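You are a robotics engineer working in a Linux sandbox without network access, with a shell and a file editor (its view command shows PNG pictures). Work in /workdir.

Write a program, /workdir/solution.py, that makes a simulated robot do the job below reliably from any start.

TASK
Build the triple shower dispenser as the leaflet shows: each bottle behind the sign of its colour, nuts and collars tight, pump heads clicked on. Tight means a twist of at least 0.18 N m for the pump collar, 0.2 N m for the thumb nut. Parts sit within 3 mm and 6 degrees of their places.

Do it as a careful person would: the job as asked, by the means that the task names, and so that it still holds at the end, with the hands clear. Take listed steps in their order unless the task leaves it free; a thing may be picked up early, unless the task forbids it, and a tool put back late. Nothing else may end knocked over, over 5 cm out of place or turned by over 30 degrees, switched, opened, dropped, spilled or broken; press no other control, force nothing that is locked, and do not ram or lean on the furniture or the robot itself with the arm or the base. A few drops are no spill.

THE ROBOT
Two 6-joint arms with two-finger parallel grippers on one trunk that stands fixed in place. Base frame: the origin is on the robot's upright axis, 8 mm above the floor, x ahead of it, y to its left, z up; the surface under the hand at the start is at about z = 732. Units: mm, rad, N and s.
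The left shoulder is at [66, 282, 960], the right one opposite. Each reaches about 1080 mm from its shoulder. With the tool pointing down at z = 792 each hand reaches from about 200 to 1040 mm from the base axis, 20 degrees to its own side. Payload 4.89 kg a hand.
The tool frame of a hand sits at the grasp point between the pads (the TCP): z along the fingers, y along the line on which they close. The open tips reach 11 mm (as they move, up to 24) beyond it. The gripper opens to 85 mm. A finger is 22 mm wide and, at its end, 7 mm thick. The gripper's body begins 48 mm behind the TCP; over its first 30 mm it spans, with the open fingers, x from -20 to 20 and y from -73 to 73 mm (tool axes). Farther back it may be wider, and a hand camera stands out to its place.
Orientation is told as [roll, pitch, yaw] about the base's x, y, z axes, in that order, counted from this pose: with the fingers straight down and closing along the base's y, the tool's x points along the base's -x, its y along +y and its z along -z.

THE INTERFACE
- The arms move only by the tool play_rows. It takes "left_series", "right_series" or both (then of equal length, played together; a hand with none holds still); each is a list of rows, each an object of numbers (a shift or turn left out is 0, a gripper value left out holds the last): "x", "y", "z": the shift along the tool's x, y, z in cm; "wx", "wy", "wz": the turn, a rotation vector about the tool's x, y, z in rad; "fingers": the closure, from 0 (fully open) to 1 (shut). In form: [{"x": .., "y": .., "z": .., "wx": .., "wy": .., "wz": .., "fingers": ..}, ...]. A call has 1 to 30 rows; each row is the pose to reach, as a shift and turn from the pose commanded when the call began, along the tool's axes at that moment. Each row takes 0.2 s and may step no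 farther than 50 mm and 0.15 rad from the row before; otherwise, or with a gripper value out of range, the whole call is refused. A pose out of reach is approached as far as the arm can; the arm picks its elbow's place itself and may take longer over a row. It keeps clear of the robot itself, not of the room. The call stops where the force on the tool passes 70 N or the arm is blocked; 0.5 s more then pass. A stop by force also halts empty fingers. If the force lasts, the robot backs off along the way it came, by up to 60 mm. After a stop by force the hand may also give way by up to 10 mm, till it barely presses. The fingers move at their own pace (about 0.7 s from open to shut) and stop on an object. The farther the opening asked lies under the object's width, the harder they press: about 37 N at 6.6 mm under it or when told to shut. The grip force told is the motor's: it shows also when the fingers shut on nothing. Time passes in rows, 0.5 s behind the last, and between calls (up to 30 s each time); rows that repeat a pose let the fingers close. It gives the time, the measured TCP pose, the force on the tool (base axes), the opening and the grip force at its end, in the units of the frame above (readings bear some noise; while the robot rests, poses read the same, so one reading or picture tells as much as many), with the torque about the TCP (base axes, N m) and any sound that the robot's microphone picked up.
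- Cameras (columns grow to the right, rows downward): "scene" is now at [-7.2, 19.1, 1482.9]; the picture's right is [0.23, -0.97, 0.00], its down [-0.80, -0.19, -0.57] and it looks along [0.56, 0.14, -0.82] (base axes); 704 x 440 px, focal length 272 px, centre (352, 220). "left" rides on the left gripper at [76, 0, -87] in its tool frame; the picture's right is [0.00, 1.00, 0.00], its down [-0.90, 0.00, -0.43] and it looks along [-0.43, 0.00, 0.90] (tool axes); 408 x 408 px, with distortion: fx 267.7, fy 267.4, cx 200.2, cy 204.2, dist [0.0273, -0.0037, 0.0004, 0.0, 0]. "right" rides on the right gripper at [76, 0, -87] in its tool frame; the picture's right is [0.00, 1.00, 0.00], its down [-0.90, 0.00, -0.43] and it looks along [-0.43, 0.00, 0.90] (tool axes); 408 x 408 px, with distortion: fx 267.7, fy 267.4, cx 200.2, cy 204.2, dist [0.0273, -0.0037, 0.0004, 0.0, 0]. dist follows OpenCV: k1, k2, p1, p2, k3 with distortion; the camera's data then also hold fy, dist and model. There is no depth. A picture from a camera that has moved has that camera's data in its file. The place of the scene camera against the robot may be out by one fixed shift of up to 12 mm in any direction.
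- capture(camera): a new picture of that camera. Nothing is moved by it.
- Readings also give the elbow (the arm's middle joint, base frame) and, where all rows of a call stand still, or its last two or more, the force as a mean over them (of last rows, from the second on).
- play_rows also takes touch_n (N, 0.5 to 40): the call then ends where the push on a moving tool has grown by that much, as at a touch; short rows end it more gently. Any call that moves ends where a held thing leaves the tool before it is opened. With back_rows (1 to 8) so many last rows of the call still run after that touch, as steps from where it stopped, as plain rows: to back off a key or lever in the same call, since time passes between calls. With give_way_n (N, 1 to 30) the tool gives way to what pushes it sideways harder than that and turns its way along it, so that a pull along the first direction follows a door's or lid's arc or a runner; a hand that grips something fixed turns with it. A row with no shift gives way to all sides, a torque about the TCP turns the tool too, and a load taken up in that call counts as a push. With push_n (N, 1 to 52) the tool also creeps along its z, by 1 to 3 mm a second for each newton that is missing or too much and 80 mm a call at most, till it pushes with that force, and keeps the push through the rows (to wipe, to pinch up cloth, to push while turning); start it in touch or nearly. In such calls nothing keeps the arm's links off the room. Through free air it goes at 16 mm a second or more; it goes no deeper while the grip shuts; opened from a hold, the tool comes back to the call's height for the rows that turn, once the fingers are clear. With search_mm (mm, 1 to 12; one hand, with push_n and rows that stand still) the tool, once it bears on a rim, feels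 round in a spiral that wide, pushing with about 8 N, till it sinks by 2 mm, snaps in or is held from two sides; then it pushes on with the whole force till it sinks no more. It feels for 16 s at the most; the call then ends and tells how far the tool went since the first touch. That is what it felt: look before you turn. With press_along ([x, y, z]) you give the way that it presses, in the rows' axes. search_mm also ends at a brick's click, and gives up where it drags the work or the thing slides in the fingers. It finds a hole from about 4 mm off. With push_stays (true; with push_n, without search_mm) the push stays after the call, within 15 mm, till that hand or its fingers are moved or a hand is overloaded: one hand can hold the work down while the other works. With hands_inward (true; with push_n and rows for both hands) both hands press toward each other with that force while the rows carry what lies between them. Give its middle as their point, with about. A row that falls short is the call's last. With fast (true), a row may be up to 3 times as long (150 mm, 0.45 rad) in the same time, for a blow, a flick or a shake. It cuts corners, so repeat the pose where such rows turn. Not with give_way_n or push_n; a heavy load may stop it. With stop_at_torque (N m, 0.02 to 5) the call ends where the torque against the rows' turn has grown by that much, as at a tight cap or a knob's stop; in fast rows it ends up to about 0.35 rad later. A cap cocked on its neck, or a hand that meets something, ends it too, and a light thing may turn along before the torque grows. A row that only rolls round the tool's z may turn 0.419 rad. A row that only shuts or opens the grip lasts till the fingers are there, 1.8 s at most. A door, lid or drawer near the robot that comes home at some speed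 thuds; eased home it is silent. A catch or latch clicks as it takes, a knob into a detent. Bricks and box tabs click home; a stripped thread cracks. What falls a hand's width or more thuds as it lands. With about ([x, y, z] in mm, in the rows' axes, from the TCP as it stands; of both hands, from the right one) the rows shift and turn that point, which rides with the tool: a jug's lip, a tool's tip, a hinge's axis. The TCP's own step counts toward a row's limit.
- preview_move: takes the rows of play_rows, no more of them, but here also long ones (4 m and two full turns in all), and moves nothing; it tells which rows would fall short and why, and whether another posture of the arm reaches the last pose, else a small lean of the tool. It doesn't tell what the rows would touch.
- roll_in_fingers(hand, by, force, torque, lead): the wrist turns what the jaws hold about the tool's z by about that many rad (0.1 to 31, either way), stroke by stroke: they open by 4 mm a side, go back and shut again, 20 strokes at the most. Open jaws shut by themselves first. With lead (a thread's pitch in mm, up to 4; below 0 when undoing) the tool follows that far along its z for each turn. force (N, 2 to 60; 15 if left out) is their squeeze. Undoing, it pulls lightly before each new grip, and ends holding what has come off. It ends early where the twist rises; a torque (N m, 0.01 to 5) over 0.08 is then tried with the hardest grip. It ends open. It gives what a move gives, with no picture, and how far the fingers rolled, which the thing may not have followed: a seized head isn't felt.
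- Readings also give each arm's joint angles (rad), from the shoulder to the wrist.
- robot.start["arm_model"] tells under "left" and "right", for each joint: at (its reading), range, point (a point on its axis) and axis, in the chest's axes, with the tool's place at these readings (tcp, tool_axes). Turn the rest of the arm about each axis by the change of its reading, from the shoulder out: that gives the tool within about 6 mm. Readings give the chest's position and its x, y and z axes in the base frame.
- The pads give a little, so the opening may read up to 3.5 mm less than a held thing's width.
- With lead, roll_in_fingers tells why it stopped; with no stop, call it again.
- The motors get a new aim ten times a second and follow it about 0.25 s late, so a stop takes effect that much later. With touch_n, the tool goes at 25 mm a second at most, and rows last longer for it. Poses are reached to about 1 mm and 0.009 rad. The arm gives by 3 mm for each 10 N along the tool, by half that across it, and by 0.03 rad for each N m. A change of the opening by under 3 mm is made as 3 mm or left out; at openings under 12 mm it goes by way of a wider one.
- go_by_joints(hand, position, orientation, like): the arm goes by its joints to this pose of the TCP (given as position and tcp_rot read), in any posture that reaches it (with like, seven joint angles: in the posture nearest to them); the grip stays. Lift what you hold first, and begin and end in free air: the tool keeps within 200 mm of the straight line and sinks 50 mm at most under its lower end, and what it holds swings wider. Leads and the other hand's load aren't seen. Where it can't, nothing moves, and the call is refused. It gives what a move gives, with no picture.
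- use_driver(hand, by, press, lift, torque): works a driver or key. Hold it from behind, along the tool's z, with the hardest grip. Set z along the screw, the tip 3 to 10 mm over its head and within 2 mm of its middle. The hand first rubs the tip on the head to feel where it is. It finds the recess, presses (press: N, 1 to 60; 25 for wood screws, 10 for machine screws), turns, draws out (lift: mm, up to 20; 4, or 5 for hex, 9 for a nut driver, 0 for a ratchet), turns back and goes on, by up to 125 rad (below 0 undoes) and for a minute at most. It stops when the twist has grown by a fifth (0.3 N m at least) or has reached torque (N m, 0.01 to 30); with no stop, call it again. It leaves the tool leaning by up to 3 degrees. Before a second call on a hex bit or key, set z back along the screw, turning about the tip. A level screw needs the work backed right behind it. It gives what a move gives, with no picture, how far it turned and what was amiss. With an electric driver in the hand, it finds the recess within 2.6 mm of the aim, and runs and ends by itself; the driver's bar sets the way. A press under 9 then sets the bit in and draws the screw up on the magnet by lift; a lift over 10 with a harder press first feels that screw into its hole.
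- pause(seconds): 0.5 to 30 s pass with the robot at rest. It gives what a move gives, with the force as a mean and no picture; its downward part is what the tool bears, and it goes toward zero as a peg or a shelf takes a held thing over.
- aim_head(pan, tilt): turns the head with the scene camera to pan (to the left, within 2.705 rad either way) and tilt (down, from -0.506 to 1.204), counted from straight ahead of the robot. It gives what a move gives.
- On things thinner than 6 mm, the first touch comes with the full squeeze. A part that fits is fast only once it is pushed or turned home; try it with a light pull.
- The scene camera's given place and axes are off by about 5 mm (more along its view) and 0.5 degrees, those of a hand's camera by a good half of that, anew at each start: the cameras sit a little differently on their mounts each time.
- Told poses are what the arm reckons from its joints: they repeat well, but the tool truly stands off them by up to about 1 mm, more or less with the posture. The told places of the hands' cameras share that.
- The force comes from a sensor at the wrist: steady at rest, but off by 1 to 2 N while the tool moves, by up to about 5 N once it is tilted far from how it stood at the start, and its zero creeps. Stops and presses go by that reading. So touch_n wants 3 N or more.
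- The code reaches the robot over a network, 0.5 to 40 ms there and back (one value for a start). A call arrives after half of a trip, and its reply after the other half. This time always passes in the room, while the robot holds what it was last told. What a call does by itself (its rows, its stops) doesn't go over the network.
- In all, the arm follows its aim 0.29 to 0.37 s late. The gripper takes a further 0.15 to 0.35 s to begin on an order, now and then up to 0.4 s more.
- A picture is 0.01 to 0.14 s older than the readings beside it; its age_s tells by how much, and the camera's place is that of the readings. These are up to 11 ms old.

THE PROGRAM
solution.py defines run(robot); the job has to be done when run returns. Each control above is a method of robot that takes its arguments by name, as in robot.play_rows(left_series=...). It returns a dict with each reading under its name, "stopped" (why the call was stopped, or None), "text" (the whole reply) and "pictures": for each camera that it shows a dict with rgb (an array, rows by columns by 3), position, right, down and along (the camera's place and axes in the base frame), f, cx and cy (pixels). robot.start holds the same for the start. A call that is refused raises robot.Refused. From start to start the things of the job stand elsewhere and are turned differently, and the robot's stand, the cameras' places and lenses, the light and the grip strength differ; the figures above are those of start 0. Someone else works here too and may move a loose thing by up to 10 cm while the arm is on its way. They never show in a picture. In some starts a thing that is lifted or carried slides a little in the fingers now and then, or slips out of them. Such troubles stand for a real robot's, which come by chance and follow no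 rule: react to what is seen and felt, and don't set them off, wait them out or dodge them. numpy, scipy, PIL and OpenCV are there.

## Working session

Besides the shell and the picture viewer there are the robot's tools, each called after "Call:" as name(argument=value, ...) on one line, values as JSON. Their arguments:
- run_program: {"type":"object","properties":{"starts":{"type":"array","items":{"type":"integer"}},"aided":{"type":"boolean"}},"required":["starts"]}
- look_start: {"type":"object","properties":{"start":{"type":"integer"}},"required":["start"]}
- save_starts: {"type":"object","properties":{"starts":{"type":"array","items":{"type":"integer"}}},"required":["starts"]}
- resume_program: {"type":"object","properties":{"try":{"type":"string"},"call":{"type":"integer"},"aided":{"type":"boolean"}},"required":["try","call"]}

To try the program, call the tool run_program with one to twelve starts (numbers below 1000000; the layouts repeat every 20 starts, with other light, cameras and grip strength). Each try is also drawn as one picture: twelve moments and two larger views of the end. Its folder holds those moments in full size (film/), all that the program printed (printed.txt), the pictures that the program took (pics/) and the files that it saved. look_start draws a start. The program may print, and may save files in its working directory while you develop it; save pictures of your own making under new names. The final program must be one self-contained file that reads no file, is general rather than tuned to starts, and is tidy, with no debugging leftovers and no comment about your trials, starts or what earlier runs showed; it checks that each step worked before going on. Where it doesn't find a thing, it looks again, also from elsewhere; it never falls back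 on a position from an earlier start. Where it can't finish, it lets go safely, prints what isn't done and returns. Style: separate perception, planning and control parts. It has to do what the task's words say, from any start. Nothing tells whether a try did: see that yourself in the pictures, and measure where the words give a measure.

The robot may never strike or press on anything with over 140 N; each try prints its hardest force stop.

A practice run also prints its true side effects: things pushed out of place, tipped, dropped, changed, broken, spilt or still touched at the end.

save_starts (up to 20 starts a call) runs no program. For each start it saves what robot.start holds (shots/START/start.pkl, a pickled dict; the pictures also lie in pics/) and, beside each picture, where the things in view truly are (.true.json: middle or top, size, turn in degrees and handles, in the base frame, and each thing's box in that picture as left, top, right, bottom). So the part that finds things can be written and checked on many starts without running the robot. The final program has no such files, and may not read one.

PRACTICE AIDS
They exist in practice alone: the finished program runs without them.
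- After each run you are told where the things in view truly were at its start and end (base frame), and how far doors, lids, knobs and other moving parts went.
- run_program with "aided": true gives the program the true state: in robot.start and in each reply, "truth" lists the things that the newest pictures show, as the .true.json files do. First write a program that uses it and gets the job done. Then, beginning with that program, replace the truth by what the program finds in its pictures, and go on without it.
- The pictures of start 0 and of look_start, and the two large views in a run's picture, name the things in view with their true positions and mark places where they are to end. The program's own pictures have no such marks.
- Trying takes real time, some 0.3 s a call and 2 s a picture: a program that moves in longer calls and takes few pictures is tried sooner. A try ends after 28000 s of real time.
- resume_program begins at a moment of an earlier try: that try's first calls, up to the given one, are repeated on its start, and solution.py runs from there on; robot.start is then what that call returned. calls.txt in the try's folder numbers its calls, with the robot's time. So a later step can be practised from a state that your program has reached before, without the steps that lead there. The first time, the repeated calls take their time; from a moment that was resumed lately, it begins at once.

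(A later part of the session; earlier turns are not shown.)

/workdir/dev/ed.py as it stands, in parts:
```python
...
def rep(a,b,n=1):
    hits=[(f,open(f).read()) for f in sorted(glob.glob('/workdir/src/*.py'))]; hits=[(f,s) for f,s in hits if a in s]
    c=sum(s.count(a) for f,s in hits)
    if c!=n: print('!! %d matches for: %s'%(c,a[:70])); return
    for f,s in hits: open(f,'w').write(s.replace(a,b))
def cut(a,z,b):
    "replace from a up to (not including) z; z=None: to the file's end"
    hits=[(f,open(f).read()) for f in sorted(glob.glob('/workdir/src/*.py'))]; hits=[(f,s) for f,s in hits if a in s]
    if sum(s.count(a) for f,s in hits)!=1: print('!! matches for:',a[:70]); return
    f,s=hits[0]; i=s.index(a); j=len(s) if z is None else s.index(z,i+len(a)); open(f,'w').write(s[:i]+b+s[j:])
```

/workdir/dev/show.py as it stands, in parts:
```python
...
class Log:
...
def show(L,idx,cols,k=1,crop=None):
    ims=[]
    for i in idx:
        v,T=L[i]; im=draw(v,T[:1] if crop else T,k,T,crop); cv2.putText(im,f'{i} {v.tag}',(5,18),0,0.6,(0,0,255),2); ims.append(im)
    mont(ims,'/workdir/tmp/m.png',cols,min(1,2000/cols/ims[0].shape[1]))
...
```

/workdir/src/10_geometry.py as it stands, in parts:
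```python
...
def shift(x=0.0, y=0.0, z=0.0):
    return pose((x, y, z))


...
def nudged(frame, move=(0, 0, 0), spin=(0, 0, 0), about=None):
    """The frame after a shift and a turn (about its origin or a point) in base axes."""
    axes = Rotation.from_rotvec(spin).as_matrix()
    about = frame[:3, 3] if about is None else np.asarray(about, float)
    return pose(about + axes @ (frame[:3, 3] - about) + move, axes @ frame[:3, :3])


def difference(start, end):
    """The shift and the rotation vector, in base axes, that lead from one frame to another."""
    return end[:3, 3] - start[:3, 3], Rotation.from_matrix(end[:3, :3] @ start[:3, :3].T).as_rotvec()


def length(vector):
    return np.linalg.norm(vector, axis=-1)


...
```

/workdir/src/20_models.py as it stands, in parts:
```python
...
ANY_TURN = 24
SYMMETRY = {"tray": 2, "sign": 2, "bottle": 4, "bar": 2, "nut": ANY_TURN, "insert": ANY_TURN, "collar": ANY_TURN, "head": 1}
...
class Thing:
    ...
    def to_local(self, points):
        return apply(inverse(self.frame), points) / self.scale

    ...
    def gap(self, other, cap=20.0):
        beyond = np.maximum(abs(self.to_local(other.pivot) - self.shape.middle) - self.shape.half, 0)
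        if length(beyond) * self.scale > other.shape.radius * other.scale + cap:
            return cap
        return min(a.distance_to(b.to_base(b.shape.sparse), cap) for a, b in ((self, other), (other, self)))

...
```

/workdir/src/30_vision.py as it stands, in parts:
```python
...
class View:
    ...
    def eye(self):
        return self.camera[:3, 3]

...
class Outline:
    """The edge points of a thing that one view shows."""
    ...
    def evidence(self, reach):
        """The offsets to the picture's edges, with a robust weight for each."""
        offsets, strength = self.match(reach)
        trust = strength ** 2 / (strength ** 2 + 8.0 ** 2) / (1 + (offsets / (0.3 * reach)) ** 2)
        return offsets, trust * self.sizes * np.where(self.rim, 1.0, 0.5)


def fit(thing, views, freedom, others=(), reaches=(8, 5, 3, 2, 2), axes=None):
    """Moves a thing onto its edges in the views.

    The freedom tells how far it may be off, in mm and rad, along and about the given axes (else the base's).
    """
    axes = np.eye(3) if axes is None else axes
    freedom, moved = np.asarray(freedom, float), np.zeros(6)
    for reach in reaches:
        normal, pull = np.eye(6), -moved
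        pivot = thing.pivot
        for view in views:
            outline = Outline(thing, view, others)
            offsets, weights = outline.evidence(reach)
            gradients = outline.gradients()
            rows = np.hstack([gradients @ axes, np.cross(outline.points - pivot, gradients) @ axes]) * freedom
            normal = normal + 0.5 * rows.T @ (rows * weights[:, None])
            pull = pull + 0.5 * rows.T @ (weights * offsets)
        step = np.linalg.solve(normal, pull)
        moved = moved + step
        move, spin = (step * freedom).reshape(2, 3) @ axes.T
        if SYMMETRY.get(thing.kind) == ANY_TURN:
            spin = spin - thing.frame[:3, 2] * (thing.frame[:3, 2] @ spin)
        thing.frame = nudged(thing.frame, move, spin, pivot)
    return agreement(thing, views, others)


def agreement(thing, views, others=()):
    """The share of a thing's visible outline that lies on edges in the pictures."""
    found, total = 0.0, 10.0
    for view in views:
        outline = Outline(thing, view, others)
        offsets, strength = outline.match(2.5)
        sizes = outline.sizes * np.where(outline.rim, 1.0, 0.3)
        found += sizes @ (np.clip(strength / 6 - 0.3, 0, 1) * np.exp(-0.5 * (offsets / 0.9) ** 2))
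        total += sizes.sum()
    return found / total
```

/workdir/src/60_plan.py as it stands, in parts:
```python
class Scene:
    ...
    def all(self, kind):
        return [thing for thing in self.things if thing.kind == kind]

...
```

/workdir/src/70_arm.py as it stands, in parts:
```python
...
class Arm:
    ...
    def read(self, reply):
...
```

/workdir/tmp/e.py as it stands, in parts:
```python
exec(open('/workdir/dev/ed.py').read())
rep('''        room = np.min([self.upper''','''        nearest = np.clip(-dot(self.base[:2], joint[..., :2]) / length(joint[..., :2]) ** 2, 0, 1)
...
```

```bash
cd /workdir && cat src/80_job.py && cat dev/tplan.py dev/lib.py dev/show.py dev/ed.py dev/tdet.py
```

```text
# =============================================================================
# CONTROL: the job
# =============================================================================
SEEN = 0.55
ATTEMPTS = 7


class Builder:
    def __init__(self, robot):
        self.refused = robot.Refused
        self.arms = [Arm(robot, side) for side in SIDES]
        self.scene = None
        self.surveys = itertools.count()

    # ---- moving

    def partner(self, arm):
        return self.arms[arm is self.arms[0]]

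    def travel(self, arm, tool):
        if self.scene:
            path = plan_path(self.scene, arm.reach, arm.aim, tool, arm.opening, arm.load)
        else:
            top = raised(arm.aim, np.clip(tool[2, 3] - arm.aim[2, 3], 0, 2 * arm.reach.room(arm.aim)))
            path = arm.reach.sweep(arm.aim, top) + arm.reach.sweep(top, tool)
        if path is None:
            raise Trouble(f"there is no free way for the {arm.side} arm")
        if not arm.play(path):
            raise Trouble(f"the {arm.side} arm was stopped: {arm.stopped}")
        arm.rest()
        if length(difference(arm.tool, tool)[0]) > 5:
            raise Trouble(f"the {arm.side} arm fell short")

    def park(self, arm):
        if length(difference(arm.aim, parking_pose(arm.side))[0]) > 10:
            self.travel(arm, parking_pose(arm.side))

    def go(self, arm, tool):
        self.park(self.partner(arm))
        self.travel(arm, tool)

    # ---- looking

    def look_from(self, arm, tools):
        views = []
        for tool in tools:
            self.go(arm, tool)
            views.append(arm.look())
        return views

    def look_at(self, arm, thing, yaws, tilt=0.45, farther=0.0):
        target = np.r_[thing.pivot[:2], max(thing.pivot[2], thing.heights[1] - 30)]
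        distance = 170 + 0.8 * thing.shape.radius + farther
        tools = [plan_view(self.scene, arm.reach, target, distance, yaw, tilt) for yaw in yaws]
        return self.look_from(arm, [tool for tool in tools if tool is not None])

    def survey(self):
        attempt = next(self.surveys)
        return [self.look_from(arm, survey_poses(arm.side, attempt)) for arm in self.arms]

    def explore(self):
        """Finds the stand, calibrates the cameras on it, and finds the rest of the kit."""
        for arm in self.arms:
            arm.line(raised(arm.aim, max(1130 - arm.aim[2, 3], 0)), 40.0)
            arm.fingers(FULL_OPENING)
        for _ in range(3):
            left, right = self.survey()
            views, pads = left + right, [Pads(left), Pads(right)]
            for pair in pads:
                pair.rough_mount()
            for view in views:
                view.mask_gripper()
            stand = find_stand(views, pads)
            if stand:
                break
        else:
            raise Trouble("the stand was not found")
        close = [self.look_from(arm, calibration_poses(arm.reach, stand)) for arm in self.arms[::-1]]
        calibrate(stand, views + close[0] + close[1], [Pads(left + close[1]), Pads(right + close[0])],
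                  (5, 4, 3, 3, 2, 2, 1.5, 1.5))
        self.scene = Scene(find_kit(stand, views))

    def track_stand(self, views):
        stand = self.scene.stand.at(self.scene.stand.frame)
        if fit(stand, views, (3, 3, 1, 0, 0, 0.03), self.scene.besides(self.scene.stand), (5, 3, 2, 2)) < SEEN:
            raise Trouble("the stand is not where it was")
        self.scene.move_stand(stand.frame)

    def spot(self, part, views, area, cell, guesses=()):
        """Searches an area of the table for a part, and notes where it is; tells whether it was found."""
        others = self.scene.besides(part)
        found = search(part, Chart(views, self.scene.level, *area, cell), others, 1, guesses)
        if not found or found[0][0] < SEEN:
            return False
        part.frame = found[0][1].frame
        self.scene.things = others + [part]
        return True

    def find(self, step, doubtful):
        """The part for a step. One whose place is in doubt is looked for nearby, then all over the table."""
        scene = self.scene
        parts = sorted(scene.loose(step.kind, step.colour), key=lambda part: part is not doubtful)
        if parts and parts[0] is not doubtful:
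            return parts[0]
        part = parts[0] if parts else Thing(step.kind, np.eye(4), scene.stand.scale, step.colour)
        for hint in parts[:1] + scene.all(SEATS.get(step.kind, ("",))[0]):
            place = hint.at(raised(hint.frame, scene.level - hint.heights[0]))
            arm = min(self.arms, key=lambda arm: length(place.pivot - arm.reach.base))
            views = self.look_at(arm, place, bearing(place.pivot - arm.reach.base) + np.array([-1.5, 1.5, 0]), farther=50)
            if self.spot(part, views, (place.pivot[:2] - 180, place.pivot[:2] + 180), 2.0, [part.frame]):
                return part
        for _ in range(2):
            if self.spot(part, sum(self.survey(), []), TABLE_AREA, 3.0):
                return part
        raise Trouble(f"the {part} was not found")

    # ---- picking

    def plan(self, part, step):
        if part.kind == "sign" and part.frame[0, 1] < -0.5:
            part.frame = part.frame @ turn(2, PI)
        move = plan_fitting(self.scene, self.arms, part, part.frame, step) or plan_relay(self.scene, self.arms, part, step)
        if move is None:
            raise Trouble(f"no grasp takes the {part} to its place")
        return move

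    def sight(self, part, move):
        """Measures a part from the side and from over its grasp, where the hand then stands."""
        arm, expected = move.arm, part.at(part.frame)
        grasp = part.frame @ move.grasp.frame
        yaw, roll = lean_and_yaw(grasp)[1], arm.reach.posture(grasp)[1]
        views = self.look_at(arm, part, [yaw - np.copysign(PI / 2, roll)])
        hovers = [grasp @ shift(z=-back) for back in np.arange(HOVER, 160, 15)]
        wide = [tool for tool in hovers if self.scene.arm_clearance(arm.reach, tool, FULL_OPENING) > 6]
        arm.fingers(FULL_OPENING if wide else move.grasp.opening)
        views += self.look_from(arm, (wide or hovers)[:1])
        others = self.scene.besides(part)
        fit(expected, views, ON_TABLE, others, (6, 4, 3, 2))
        seen = settle(expected, views, others, self.scene.level)[1]
        if likeness(seen, views[-1:], others) < SEEN - 0.1 or likeness(seen, views, others) < SEEN:
            raise Trouble(f"the {part} is not where it was")
        part.frame = seen.frame

    def pick(self, part, move):
        arm, grasp = move.arm, move.grasp
        self.sight(part, move)
        tool = part.frame @ grasp.frame
        arm.fingers(grasp.opening)
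        arm.line(tool @ shift(z=-32))
        if not arm.line(tool, 4.0, touch_n=5):
            raise Trouble(f"the fingers met something on the way to the {part}")
        miss = inverse(arm.tool) @ tool
        arm.fingers(0)
        if not max(grasp.width - 4, 0.4) < arm.opening < grasp.width + 3:
            raise Trouble(f"the fingers did not close on the {part}")
        arm.load, arm.width = part, arm.opening
        arm.hold = shift(miss[0, 3], 0, miss[2, 3]) @ turn(1, miss[0, 2]) @ inverse(grasp.frame)
        if not arm.line(raised(arm.aim, move.lift), 5.0, touch_n=10):
            raise Trouble(f"the {part} does not come free")

    def check_hold(self, arm, view):
        """Measures where the load sits in the fingers, as it may have slid."""
        seen = arm.load.at(arm.load.frame)
        fit(seen, [view], (3, 0.3, 3, 0.01, 0.15, 0.1), (), (8, 6, 4, 3, 2, 2), arm.tool[:3, :3])
        points = seen.shape.points[Outline(seen, view).index]
        slide = view.project(seen.to_base(points))[0] - view.project(arm.load.to_base(points))[0]
        if len(slide) and length(slide).mean() > 2.5:
            arm.load.frame, arm.hold = seen.frame, inverse(arm.tool) @ seen.frame

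    # ---- placing

    def carry(self, arm, frame):
        self.go(arm, frame @ inverse(arm.hold))

    def lower(self, arm, goal, entry, landing=0.0):
        """Takes the load down to where it touches; tells whether that is as deep as it should go."""
        arm.line(raised(goal, entry + 4) @ inverse(arm.hold))
        arm.feel(UP * (landing - entry - 8))
        return arm.load.position[2] - goal[2, 3] < landing + 2.2

    def withdraw(self, arm):
        """Lets go, and backs off far enough to open the fingers wide."""
        arm.fingers(max(arm.opening, arm.width + PLAY))
        tools = [arm.aim @ shift(z=-back) for back in np.arange(HOVER, 160, 15)]
        tools = [tool for tool in tools if self.scene.arm_clearance(arm.reach, tool, FULL_OPENING) > 6] + tools
        arm.line(tools[0])
        arm.fingers(FULL_OPENING)

    def set_down(self, arm, goal, entry):
        part = arm.load
        self.carry(arm, raised(goal, entry + 15))
        self.check_hold(arm, arm.look())
        self.lower(arm, goal, entry)
        self.withdraw(arm)
        part.frame = goal

    def insert(self, arm, step, goal):
        """Brings the load over its place, measures both once more, and lowers it. It feels for the way in if need be."""
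        part = arm.load
        entry, landing = step.entry * part.scale, step.landing * part.scale
        self.check_hold(arm, arm.look())
        self.carry(arm, raised(goal, entry + 15))
        for _ in range(3):
            view = arm.look()
            self.check_hold(arm, view)
            self.track_stand([view])
            goal = step.goal_near(self.scene, goal)
            if self.lower(arm, goal, entry, landing):
                return
            arm.push_down(8, search_mm=3)
            if part.position[2] - goal[2, 3] < landing + 2.2:
                return
            arm.line(raised(arm.aim, goal[2, 3] + entry + 15 - part.position[2]))
        raise Trouble(f"the {part} does not go in")

    def screw(self, arm, step, part):
        """Turns a nut or a collar down till it is tight."""
        torque, lead = THREADS[step.kind]
        seat = step.goal_near(self.scene, part.frame)
        seated = (seat @ inverse(arm.hold))[2, 3]
        for _ in range(8):
            stop = arm.roll(31, lead * part.scale, torque=torque)
            if "torque asked for" in stop:
                part.frame = seat
                return
            arm.line(tool_pose((*seat[:2, 3], max(arm.aim[2, 3], seated + 1)), lean_and_yaw(arm.aim)[1]))
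        raise Trouble(f"the {part} does not get tight")

    def press(self, arm, step, part):
        """Lets go of a pump head on its stem, and presses it with the shut fingers till it clicks."""
        seat = step.goal_near(self.scene, part.frame)
        arm.fingers(arm.width + PLAY)
        arm.line(arm.aim @ shift(z=-30))
        arm.fingers(0)
        tips = np.array([11 * np.clip(-8 * arm.aim[2, 0], -1, 1), 0, tip_depth(0)])
        home = nudged(arm.aim, part.at(seat).to_base(part.shape.corners.max(0) * UP) - apply(arm.aim, tips))
        arm.line(raised(home, step.entry + 3))
        arm.feel(-UP * (step.entry + 4))
        for force in (12, 20, 30, 40, 50):
            arm.push_down(force)
            if arm.heard:
                break
        else:
            raise Trouble("the head did not click")
        part.frame = seat
        arm.line(raised(arm.aim, 10))

    def verify(self, arm, step, part):
        """Looks at a fitted part from two sides to see that it sits at its place."""
        yaw, roll = lean_and_yaw(arm.aim)[1], arm.reach.posture(arm.aim)[1]
        views = [arm.look()] + self.look_at(arm, part, [yaw - np.copysign(PI / 2, roll)], 0.6)
        self.track_stand(views)
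        others = self.scene.besides(part)
        part.frame = goal = step.goal_near(self.scene, part.frame)
        fit(part, views, (4, 4, 0, 0, 0, 0.1), others, (6, 4, 3))
        fit(part, views, (2, 2, 3, 0.02, 0.02, 0.05), others, (3, 2, 2))
        move, spin = difference(goal, part.frame)
        if likeness(part, views, others) < SEEN or length(move) > 3 or length(spin) > np.radians(6):
            raise Trouble(f"the {part} does not sit right")

    # ---- the steps

    def fit_part(self, step, part):
        move = self.plan(part, step)
        self.pick(part, move)
        if not move.final:
            self.set_down(move.arm, move.goal, move.descent)
            return
        self.insert(move.arm, step, move.goal)
        if step.kind in THREADS:
            self.screw(move.arm, step, part)
        elif step.kind == "head":
            self.press(move.arm, step, part)
        self.withdraw(move.arm)
        self.verify(move.arm, step, part)
        self.scene.fitted[step] = part

    def recover(self):
        """Sets down what is held, and takes the hands out of the work."""
        for arm in self.arms:
            if arm.load and self.scene.clearance(arm.load, [arm.load]) > 0:
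                spot = free_spots(self.scene, arm.load, 1)[0]
                self.set_down(arm, nudged(arm.load.frame, (*(spot - arm.load.pivot[:2]), self.scene.level - arm.load.heights[0])), 10)
            elif arm.opening < FULL_OPENING - 2:
                arm.width = max(arm.opening, arm.width)
                self.withdraw(arm)

    def do(self, step):
        part = None
        for _ in range(ATTEMPTS):
            try:
                self.recover()
                part = self.find(step, part)
                self.fit_part(step, part)
                if step in self.scene.fitted:
                    return
            except (Trouble, self.refused) as trouble:
                print(f"{step}: {trouble}")
        raise Trouble(f"the {step} could not be fitted")


def run(robot):
    builder, steps = Builder(robot), leaflet_steps()
    try:
        builder.explore()
        while steps:
            builder.do(steps[0])
            steps.pop(0)
        print("The dispenser is built.")
    except (Trouble, robot.Refused) as trouble:
        print(f"Stopped, as {trouble}. Not done: {', '.join(map(str, steps))}.")
    try:
        builder.recover()
        for arm in builder.arms:
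            builder.park(arm)
    except (Trouble, robot.Refused) as trouble:
        print(f"The hands are not parked, as {trouble}.")
exec(open('/workdir/dev/lib.py').read())
class A:
    def __init__(s,side,s0): s.side=side; s.reach=Reach(s0['arm_model'][side],np.array(s0['chest position']))
def load(n):
    s0=pickle.load(open(f'shots/{n}/start.pkl','rb')); arms=[A(s,s0) for s in SIDES]
    F=[Thing(*t) for t in pickle.load(open(f'tmp/found{n}.pkl','rb'))]; V,T=dataset(n,{})
    for t in T:
        if t['name'].endswith('sign'): F.append(Thing('sign',shift(*t['centre'][:2],t['foot_top_z'][0])@turn(2,np.radians(t['yaw'])),F[0].scale,{'s':'blue','c':'yellow','b':'green'}[t['name'][0]]))
    return Scene(F),arms
if __name__=='__main__':
  for n in map(int,sys.argv[1:]):
    sc,arms=load(n); t0=time.time(); o=''
    if 'plan_stand' in globals():
        r=plan_stand(sc,arms,leaflet_steps())
        if r: o+='stand %s %s %.0f '%(r.arm.side[0],difference(sc.stand.frame,r.goal)[0][:2].round(),np.degrees(difference(sc.stand.frame,r.goal)[1][2])); sc.move_stand(r.goal)
    for st in leaflet_steps():
        p=sc.loose(st.kind,st.colour)[0]; m=plan_fitting(sc,arms,p,p.frame,st); o+=' '+st.kind[0]
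        if not m:
            m=plan_relay(sc,arms,p,st); o+='~'
            if m: p.frame=m.goal; m=plan_fitting(sc,arms,p,p.frame,st)
        if m:
            a=raised(p.frame@m.grasp.frame,m.lift); ok=plan_path(sc,m.arm.reach,a,raised(m.goal@m.grasp.frame,m.descent+15),m.grasp.width,(setattr(p,'frame',raised(p.frame,m.lift)),p)[1])
            tl=np.degrees(np.arccos(-m.grasp.frame[2,2].clip(-1,1))); o+=m.arm.side[0].upper()+('%.0f'%tl if tl>1 else '')+('c%g'%m.grasp.cost if m.grasp.cost else '')+('' if ok else '!path')
        else: o+='XX'
        p.frame=m.goal if m else st.goals(sc)[0]; sc.fitted[st]=p
    print(n,o,'t%.0f'%(time.time()-t0),flush=True)
import os; os.environ['OPENBLAS_NUM_THREADS']='1'
import pickle,sys,glob,time,json
sys.path.insert(0,'/workdir/dev'); from mont import mont
for f in sorted(glob.glob('/workdir/src/*.py')): exec(compile(open(f).read(),f,'exec'))
np.set_printoptions(suppress=True,precision=2,linewidth=160)
def dataset(n,mounts):
    L=pickle.load(open(glob.glob(f'/workdir/runs/00[89]_start{n}/log.pkl')[0],'rb')); V=[]; T=[]
    for e in L:
        v=View(e['pic'],e['tool'],e['opening'],mounts.setdefault(e['side'],Calibration())); v.side=e['side']; v.name=e['name']; V.append(v)
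        for t in e['truth']:
            if not any(u['name']==t['name'] and length(np.subtract(u['centre'],t['centre']))<8 for u in T): T.append(t)
    return V,T
def draw(view,things,k=2,others=(),crop=None,gam=0.7,masked=True):
    im=cv2.resize((255*(view.rgb/255)**gam).astype(np.uint8)[...,::-1],None,fx=k,fy=k,interpolation=cv2.INTER_CUBIC)
    for c in cv2.findContours(view.clear,cv2.RETR_LIST,cv2.CHAIN_APPROX_NONE)[0]: cv2.polylines(im,[c*k+k//2],True,(255,128,0))
    px=[]
    for t in things:
        o=Outline(t,view,others,masked); px.append(o.pixels)
        for p,r in zip(o.pixels,o.rim):
            q=np.round((p+.5)*k-.5).astype(int); cv2.circle(im,tuple(q.tolist()),0,(0,0,255) if r else (0,255,0),-1)
    if crop:
        c=((px[0].min(0)+px[0].max(0))/2 if len(px[0]) else np.array([204,204])); c=np.clip(c,crop,408-crop).astype(int)
        im=im[(c[1]-crop)*k:(c[1]+crop)*k,(c[0]-crop)*k:(c[0]+crop)*k]
    return im[::-1,::-1].copy()
def ortho(views,z,things=(),cell=2.0,low=(200,-550),high=(1150,750),label=''):
    xs=np.arange(high[0],low[0],-cell); ys=np.arange(high[1],low[1],-cell)
    P=np.stack(np.broadcast_arrays(xs[:,None],ys,z),-1); im=np.zeros(P.shape,np.float32); best=np.full(P.shape[:2],1e9)
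    for v in views:
        px,d=v.project(P); c=length(P-v.eye)+1e9*~(v.sees(px)&(d>30)); m=c<best; im[m]=(sample(v.rgb,px)/v.white*190)[m]; best[m]=c[m]
    im=np.clip(im,0,255).astype(np.uint8)[...,::-1].copy()
    for t in things:
        v=min(views,key=lambda v:length(t.pivot-v.eye)+1e9*(not v.sees(v.project(t.pivot)[0])))
        o=Outline(t,v)
        if len(o.pixels):
            for p in v.on_level(o.pixels[o.rim],z): cv2.circle(im,(int((high[1]-p[1])/cell),int((high[0]-p[0])/cell)),0,(0,0,255),-1)
    cv2.putText(im,label,(5,22),0,0.8,(255,0,0),2)
    return im
exec(open('/workdir/dev/lib.py').read())
class Log:
    def __init__(s,run):
        s.L,cal=pickle.load(open(sorted(glob.glob(f'/workdir/runs/{run}*/log.pkl'))[0],'rb')); s.cal={k:Calibration() for k in SIDES}
        for k in cal or (): vars(s.cal[k]).update(cal[k])
    def __len__(s): return len(s.L)
    def __getitem__(s,i):
        d,things=s.L[i]; v=View.__new__(View); v.__dict__.update(d); v.rgb=cv2.imdecode(d['rgb'],1).astype(np.float32); v.side=d['calibration']; v.calibration=s.cal[v.side]; v.mask_gripper()
        return v,[Thing(*t) for t in things]
def show(L,idx,cols,k=1,crop=None):
    ims=[]
    for i in idx:
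        v,T=L[i]; im=draw(v,T[:1] if crop else T,k,T,crop); cv2.putText(im,f'{i} {v.tag}',(5,18),0,0.6,(0,0,255),2); ims.append(im)
    mont(ims,'/workdir/tmp/m.png',cols,min(1,2000/cols/ims[0].shape[1]))
if sys.argv[0].endswith('show.py'):
    L=Log(sys.argv[1]); show(L,[i for i in eval(sys.argv[2]) if i<len(L)],int(sys.argv[3]),*map(int,sys.argv[4:]))
import glob
def rep(a,b,n=1):
    hits=[(f,open(f).read()) for f in sorted(glob.glob('/workdir/src/*.py'))]; hits=[(f,s) for f,s in hits if a in s]
    c=sum(s.count(a) for f,s in hits)
    if c!=n: print('!! %d matches for: %s'%(c,a[:70])); return
    for f,s in hits: open(f,'w').write(s.replace(a,b))
def cut(a,z,b):
    "replace from a up to (not including) z; z=None: to the file's end"
    hits=[(f,open(f).read()) for f in sorted(glob.glob('/workdir/src/*.py'))]; hits=[(f,s) for f,s in hits if a in s]
    if sum(s.count(a) for f,s in hits)!=1: print('!! matches for:',a[:70]); return
    f,s=hits[0]; i=s.index(a); j=len(s) if z is None else s.index(z,i+len(a)); open(f,'w').write(s[:i]+b+s[j:])
exec(open('/workdir/dev/lib.py').read())
C=pickle.load(open('tmp/cal.pkl','rb'))
NAMES={'square bottle':'bottle','pump insert':'insert','pump collar':'collar','pump head':'head','drip tray':'tray','locking bar':'bar','shampoo sign':'sign','conditioner sign':'sign','body wash sign':'sign'}
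_s=search
def search(w,*a,**k):
    r=_s(w,*a,**k); TXT.append(f"{w.kind[:2]}{(w.colour or '')[:1]} "+','.join('%d'%(100*q)+('' if t.frame[2,2]>.995 else '(%d)'%np.degrees(np.arccos(t.frame[2,2].clip(-1,1)))) for q,t in r)); return r
for n in map(int,sys.argv[1:]):
    mounts,f,sc=C[n]; V,T=dataset(n,mounts); t0=time.time(); TXT=[]
    found=find_kit(Thing('stand',f,sc),[v for v in V if v.name=='survey' or os.environ.get('ALL')])
    miss=[t['name'] for t in T if NAMES.get(t['name'],'sign')!='sign' and not any(u.kind==NAMES[t['name']] and min(length((p-t['centre'])[:2]) for p in (u.pivot,u.position))<6 and (u.kind!='sign' or u.colour=={'s':'blue','c':'yellow','b':'green'}[t['name'][0]]) for u in found)]
    print(n,' '.join(TXT),'t%.0f'%(time.time()-t0),miss or '',flush=True)
    pickle.dump([(t.kind,t.frame,t.scale,t.colour) for t in found],open(f'tmp/found{n}.pkl','wb'))
```

View /workdir/start0/pics/000_scene.png

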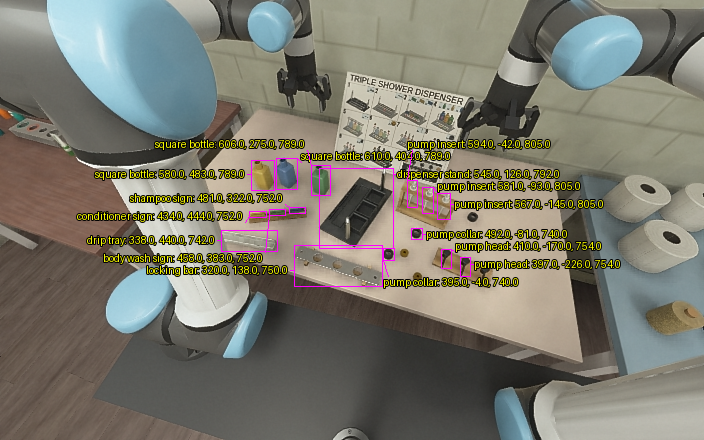

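```bash
cd /workdir && ls runs/ | tail -12 && ls runs/016_start3 && cut -c1-200 runs/016_start3/trace.txt | tail -70
```

```text
009_start19
010_start0
011_start0
012_start0
013_start0
014_start0
015_start0
016_start0
016_start1
016_start3
017_start0
018_start0
calls.txt
film
film.png
log.pkl
pics
printed.txt
solution.py
trace.txt
truth.pkl
    roll 31 18.326 7 [-0.5 -0.4 -3.1] [  -0.9   -0.4 -150.9]
    roll 31 15.708 6 [ 0.3  0.  -3.2] [-0.5  0.9 -0.6]
    ~ the twist at the wrist rose to the torque asked for | heard  open 35.7 [606.4 -16.7 871.6] [-0.6 -0.2  0. ]
    roll 31 0.489 2 [0.2 0.1 0.1] [   0.8    0.3 -160.9]
    stand 0.67 [-0.5  0.3  0.1] [ 0.  0. -0.]
    verify 0.87 [ 0.  -0.4 -0.7] [ 0.2 -0.2 -0. ]
== left insert view 92 call 474 t 969 real 838
  pick right at [ 666.6 -248.2    8. ] up 0 cost 0.0 tilt 0 lift 110 
    sight [-0.  -0.3  0. ] [ 0.  0. -0.] like 0.81 0.82
    held 13.9/14.3
    hold 0.62 [-0.8  0.2  1.8] [ 0.  -0.2 -0. ] 
    hold 0.58 [-0.1  0.2  0.3] [-0.1  0.2 -0. ] 
  !! the stand is not where it was in track_stand [view 96 call 494]
    hold 0.54 [-2.1 -0.   2.8] [-0.3  1.4 -0. ] 
    lower True [ 0.4  0.1 -0.1] [-0.   0.   0.1] [-0.5 -0.1  0.7]
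    ~  | heard thud open 24.4 [511.  330.3 863.9] [-0.9  0.5  0.9]
    search insert [('0.82', array([476.3, 316.6,   2.1]), 84)]
  pick left at [476.3 316.6   2.1] up 84 cost 1.25 tilt 30 lift 30 
    sight [0.2 0.1 0. ] [ 0.   0.  -0.1] like 0.71 0.73
    held 13.6/14.3
    hold 0.54 [-1.5  0.2  2.4] [-0.1  0.2  0.1] 
    hold 0.63 [-3.9  0.1  2.5] [ 0.1  3.1 -0. ] 
    stand 0.64 [ 0.6  0.  -0.4] [0. 0. 0.]
    lower True [0.  0.4 1.2] [ 0.   0.1 -0.1] [1.  1.6 1.4]
    stand 0.63 [ 0.1  0.1 -0.3] [0.  0.  0.2]
    verify 0.80 [ 0.6 -0.1 -0. ] [-0.1 -0.  -0. ]
== middle insert view 106 call 554 t 1099 real 922
  pick right at [ 664.7 -196.8    8. ] up 0 cost 0.0 tilt 0 lift 110 
    sight [0.1 0.1 0. ] [ 0.  0. -0.] like 0.81 0.81
    held 13.9/14.3
    hold 0.64 [-0.4  0.1  1.2] [-0.  -0.3  0. ] 
    hold 0.71 [-1.4 -0.2  2.2] [-0.2  1.2 -0. ] 
  !! the stand is not where it was in track_stand [view 110 call 576]
    hold 0.57 [-1.7 -0.1  2.6] [-0.3  0.9  0. ] 
    lower True [ 0.4 -0.1 -0.4] [0. 0. 0.] [-0.2 -0.4  0.7]
    search insert [('0.81', array([520.7, 363.2,   1.2]), 84)]
  pick left at [520.7 363.2   1.2] up 84 cost 2.5 tilt 30 lift 30 
    sight [ 0.3 -0.5  0.3] [-0. -0. -0.] like 0.66 0.70
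    held 13.6/14.3
    hold 0.54 [-2.3  0.2  1.5] [ 0.4  0.3 -0.3] 
    hold 0.63 [-3.6 -0.   1.6] [ 0.   4.8 -0. ] SLID
    stand 0.78 [-0.1 -0.4 -0.2] [ 0.  0. -0.]
    lower True [ 0.5 -0.4 -0.5] [-0.1 -0.2 -0. ] [0.7 1.4 2.2]
    stand 0.71 [-0.5 -0.   0.7] [ 0.  0. -0.]
    verify 0.78 [-0.4 -0.5 -0.3] [-0.3 -0.1  0. ]
== right insert view 120 call 636 t 1237 real 1007
  pick right at [ 663.  -145.1    8. ] up 0 cost 0.0 tilt 0 lift 110 
    sight [ 0.3 -0.1 -0.6] [ 0.  0. -0.] like 0.83 0.83
    held 13.9/14.3
    hold 0.64 [-2.   0.   2.3] [0.2 1.8 0. ] 
    hold 0.63 [-4.4  0.7  4.6] [0.4 3.3 0. ] SLID
    stand 0.58 [-0.3  0.6 -0.4] [ 0.   0.  -0.1]
    lower True [ 0.6 -0.1 -4. ] [ 0.   0.2 -0. ] [ 0.1 -0.1  0.6]
    stand 0.69 [ 0.1 -0.   0.2] [ 0.   0.  -0.1]
    verify 0.78 [ 0.7 -0.5 -0.6] [ 0.3 -0.4 -0. ]
== left collar view 126 call 673 t 1299 real 1051
  pick left at [ 585.3 -149.    -1.2] up 0 cost 0.0 tilt 0 lift 30 
    sight [-0.1 -0.4  1.1] [0. 0. 0.] like 0.85 0.88
    held 29.9/29.8
    hold 0.86 [ 0.4  0.  -0.1] [ 0.1 -1.   0. ] 
    ~ stopped in row 10 (left hand): the held thing left the tool; the commanded pose is now the measured one | heard thud open 0.0 [577.9   5.  964.6] [ 0.4 -0.5 -0.1]
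  !! the collar slipped out of the fingers in travel [view 129 call 693]
    search collar [('0.82', array([589.1, -80. ,  15.9]), 179)]
    search collar [('0.84', array([588.8, -80.1,  15.5]), 180)]
    search collar [('0.84', array([588.8, -80.1,  15.5]), 180)]
    search collar [('0.85', array([589. , -79.9,  15.1]), 180)]
    search collar [('0.84', array([589. , -80. ,  15.1]), 180)]
    search collar [('0.83', array([588.9, -80.1,  15.1]), 180)]
  !! the left collar could not be fitted in do [view 147 call 756]
END t 1478 real 1147 calls 766
```

```bash
cd /workdir && cat > tmp/ed1.py <<'EOF'
exec(open('/workdir/dev/ed.py').read())
cut('def fit(thing, views, freedom','def agreement','''def fit(thing, views, freedom, others=(), reaches=(8, 5, 3, 2, 2), axes=None, riders=()):
    """Moves a thing, with all that rides on it, onto its edges in the views.

    The freedom tells how far it may be off, in mm and rad, along and about the given axes (else the base's).
    """
    axes = np.eye(3) if axes is None else axes
    freedom, moved = np.asarray(freedom, float), np.zeros(6)
    for reach in reaches:
        normal, pull = np.eye(6), -moved
        pivot = thing.pivot
        for view, member in itertools.product(views, (thing, *riders)):
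            outline = Outline(member, view, others)
            offsets, weights = outline.evidence(reach)
            gradients = outline.gradients()
            rows = np.hstack([gradients @ axes, np.cross(outline.points - pivot, gradients) @ axes]) * freedom
            normal = normal + 0.5 * rows.T @ (rows * weights[:, None])
            pull = pull + 0.5 * rows.T @ (weights * offsets)
        step = np.linalg.solve(normal, pull)
        moved = moved + step
        move, spin = (step * freedom).reshape(2, 3) @ axes.T
        if SYMMETRY.get(thing.kind) == ANY_TURN:
            spin = spin - thing.frame[:3, 2] * (thing.frame[:3, 2] @ spin)
        for member in (thing, *riders):
            member.frame = nudged(member.frame, move, spin, pivot)
    return agreement(thing, views, others, riders)


''')
rep('''def agreement(thing, views, others=()):''','''def agreement(thing, views, others=(), riders=()):''')
rep('''    found, total = 0.0, 10.0
    for view in views:
        outline = Outline(thing, view, others)''','''    found, total = 0.0, 10.0
    for view, member in itertools.product(views, (thing, *riders)):
        outline = Outline(member, view, others)''')
EOF
python3 tmp/ed1.py
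cat > tmp/ta.py <<'EOF'
import sys; sys.argv=['x']
exec(open('/workdir/dev/show.py').read())
L=Log('016_start3'); rng=np.random.default_rng(0)
for i in range(len(L)):
    if L.L[i][0]['tag'] not in('insert','verify'): continue
    v,T=L[i]; st=[t for t in T if t.kind=='stand'][0]
    if length((v.eye-st.position)[:2])>300: continue
    R=[t for t in T[1:] if t.kind in SYMMETRY and t.gap(st)<25 and (abs(st.to_local(t.pivot)[:2])<(140,72)).all() or t.kind=='insert' and t is not T[0] and (abs(st.to_local(t.pivot)[:2])<(140,72)).all()]
    f0=[t.frame for t in [st]+R]; t0=time.time()
    q=fit(st,[v],(3,3,1,0,0,.03),T,(5,3,2,2),riders=R); d=difference(f0[0],st.frame); dt=time.time()-t0
    qs=[]
    for dist in (8,20,50,90):
        a=rng.uniform(0,7); mv=shift(dist*np.cos(a),dist*np.sin(a))
        for t,f in zip([st]+R,f0): t.frame=mv@f
        qq=fit(st,[v],(3,3,1,0,0,.03),T,(5,3,2,2),riders=R); qs.append('%.2f(%d)'%(qq,length(st.position-f0[0][:3,3])))
    if i%2: print(i,v.tag,len(R),'%.2f'%q,d[0],*qs,'%.1fs'%dt)
EOF
python3 tmp/ta.py
```

```text
21 insert 0 0.67 [ 0.04 -0.53  0.32] 0.28(7) 0.32(20) 0.09(50) 0.21(90) 0.0s
23 verify 0 0.70 [ 0.35  0.49 -0.22] 0.40(9) 0.38(20) 0.20(51) 0.11(89) 0.0s
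29 insert 1 0.00 [0. 0. 0.] 0.00(8) 0.00(20) 0.00(50) 0.13(90) 0.0s
31 verify 1 0.72 [-0.03  0.13 -0.28] 0.37(6) 0.18(19) 0.23(49) 0.24(91) 0.0s
39 insert 2 0.74 [-0.04 -0.22  0.28] 0.30(7) 0.30(20) 0.13(49) 0.11(89) 0.0s
41 verify 2 0.69 [ 0.63 -0.17 -0.3 ] 0.33(7) 0.23(20) 0.17(49) 0.14(90) 0.1s
47 insert 3 0.00 [0. 0. 0.] 0.00(8) 0.00(19) 0.00(49) 0.00(89) 0.0s
49 verify 3 0.72 [ 0.19  0.07 -0.11] 0.36(7) 0.26(19) 0.25(49) 0.32(89) 0.1s
55 verify 4 0.78 [0.02 0.06 0.08] 0.42(8) 0.40(19) 0.18(49) 0.11(90) 0.1s
61 verify 5 0.75 [ 0.02 -0.11 -0.  ] 0.29(7) 0.24(19) 0.22(51) 0.14(90) 0.1s
71 insert 6 0.79 [ 0.21 -0.28 -0.21] 0.33(7) 0.25(19) 0.31(50) 0.21(89) 0.1s
73 verify 6 0.75 [-0.67 -0.06 -0.42] 0.34(7) 0.29(19) 0.19(50) 0.21(89) 0.1s
77 insert 7 0.84 [ 0.11 -0.08 -0.52] 0.63(8) 0.26(19) 0.13(49) 0.16(88) 0.1s
79 verify 7 0.76 [1.08 0.64 1.12] 0.49(7) 0.41(19) 0.28(50) 0.12(89) 0.1s
83 insert 8 0.78 [0.37 0.63 0.25] 0.36(6) 0.31(20) 0.29(50) 0.29(89) 0.1s
85 verify 8 0.75 [-0.13  0.05 -0.78] 0.35(6) 0.28(19) 0.22(49) 0.24(90) 0.2s
89 insert 9 0.76 [-0.32 -0.57 -0.39] 0.35(7) 0.32(19) 0.25(50) 0.31(89) 0.1s
91 verify 9 0.69 [-0.42  0.04 -0.44] 0.33(7) 0.22(20) 0.30(50) 0.30(91) 0.1s
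95 insert 10 0.74 [-0.19  0.04 -1.48] 0.33(6) 0.37(19) 0.27(50) 0.27(89) 0.2s
103 insert 10 0.77 [ 0.65 -0.07 -0.49] 0.32(7) 0.30(19) 0.28(50) 0.30(89) 0.2s
105 verify 10 0.73 [-0.47  0.11 -0.69] 0.31(7) 0.26(20) 0.23(50) 0.16(90) 0.2s
109 insert 11 0.73 [-0.49  0.13 -0.24] 0.36(7) 0.28(19) 0.33(50) 0.31(89) 0.2s
117 insert 11 0.77 [-0.37 -0.35  0.2 ] 0.35(7) 0.17(20) 0.20(50) 0.25(90) 0.2s
119 verify 11 0.76 [-1.01 -0.1  -0.42] 0.32(7) 0.49(19) 0.23(49) 0.23(89) 0.2s
123 insert 12 0.73 [-0.28  0.42 -0.57] 0.37(6) 0.29(20) 0.31(49) 0.21(89) 0.2s
125 verify 12 0.78 [ 0.19 -0.16  0.13] 0.41(7) 0.35(20) 0.29(49) 0.21(90) 0.3s
```

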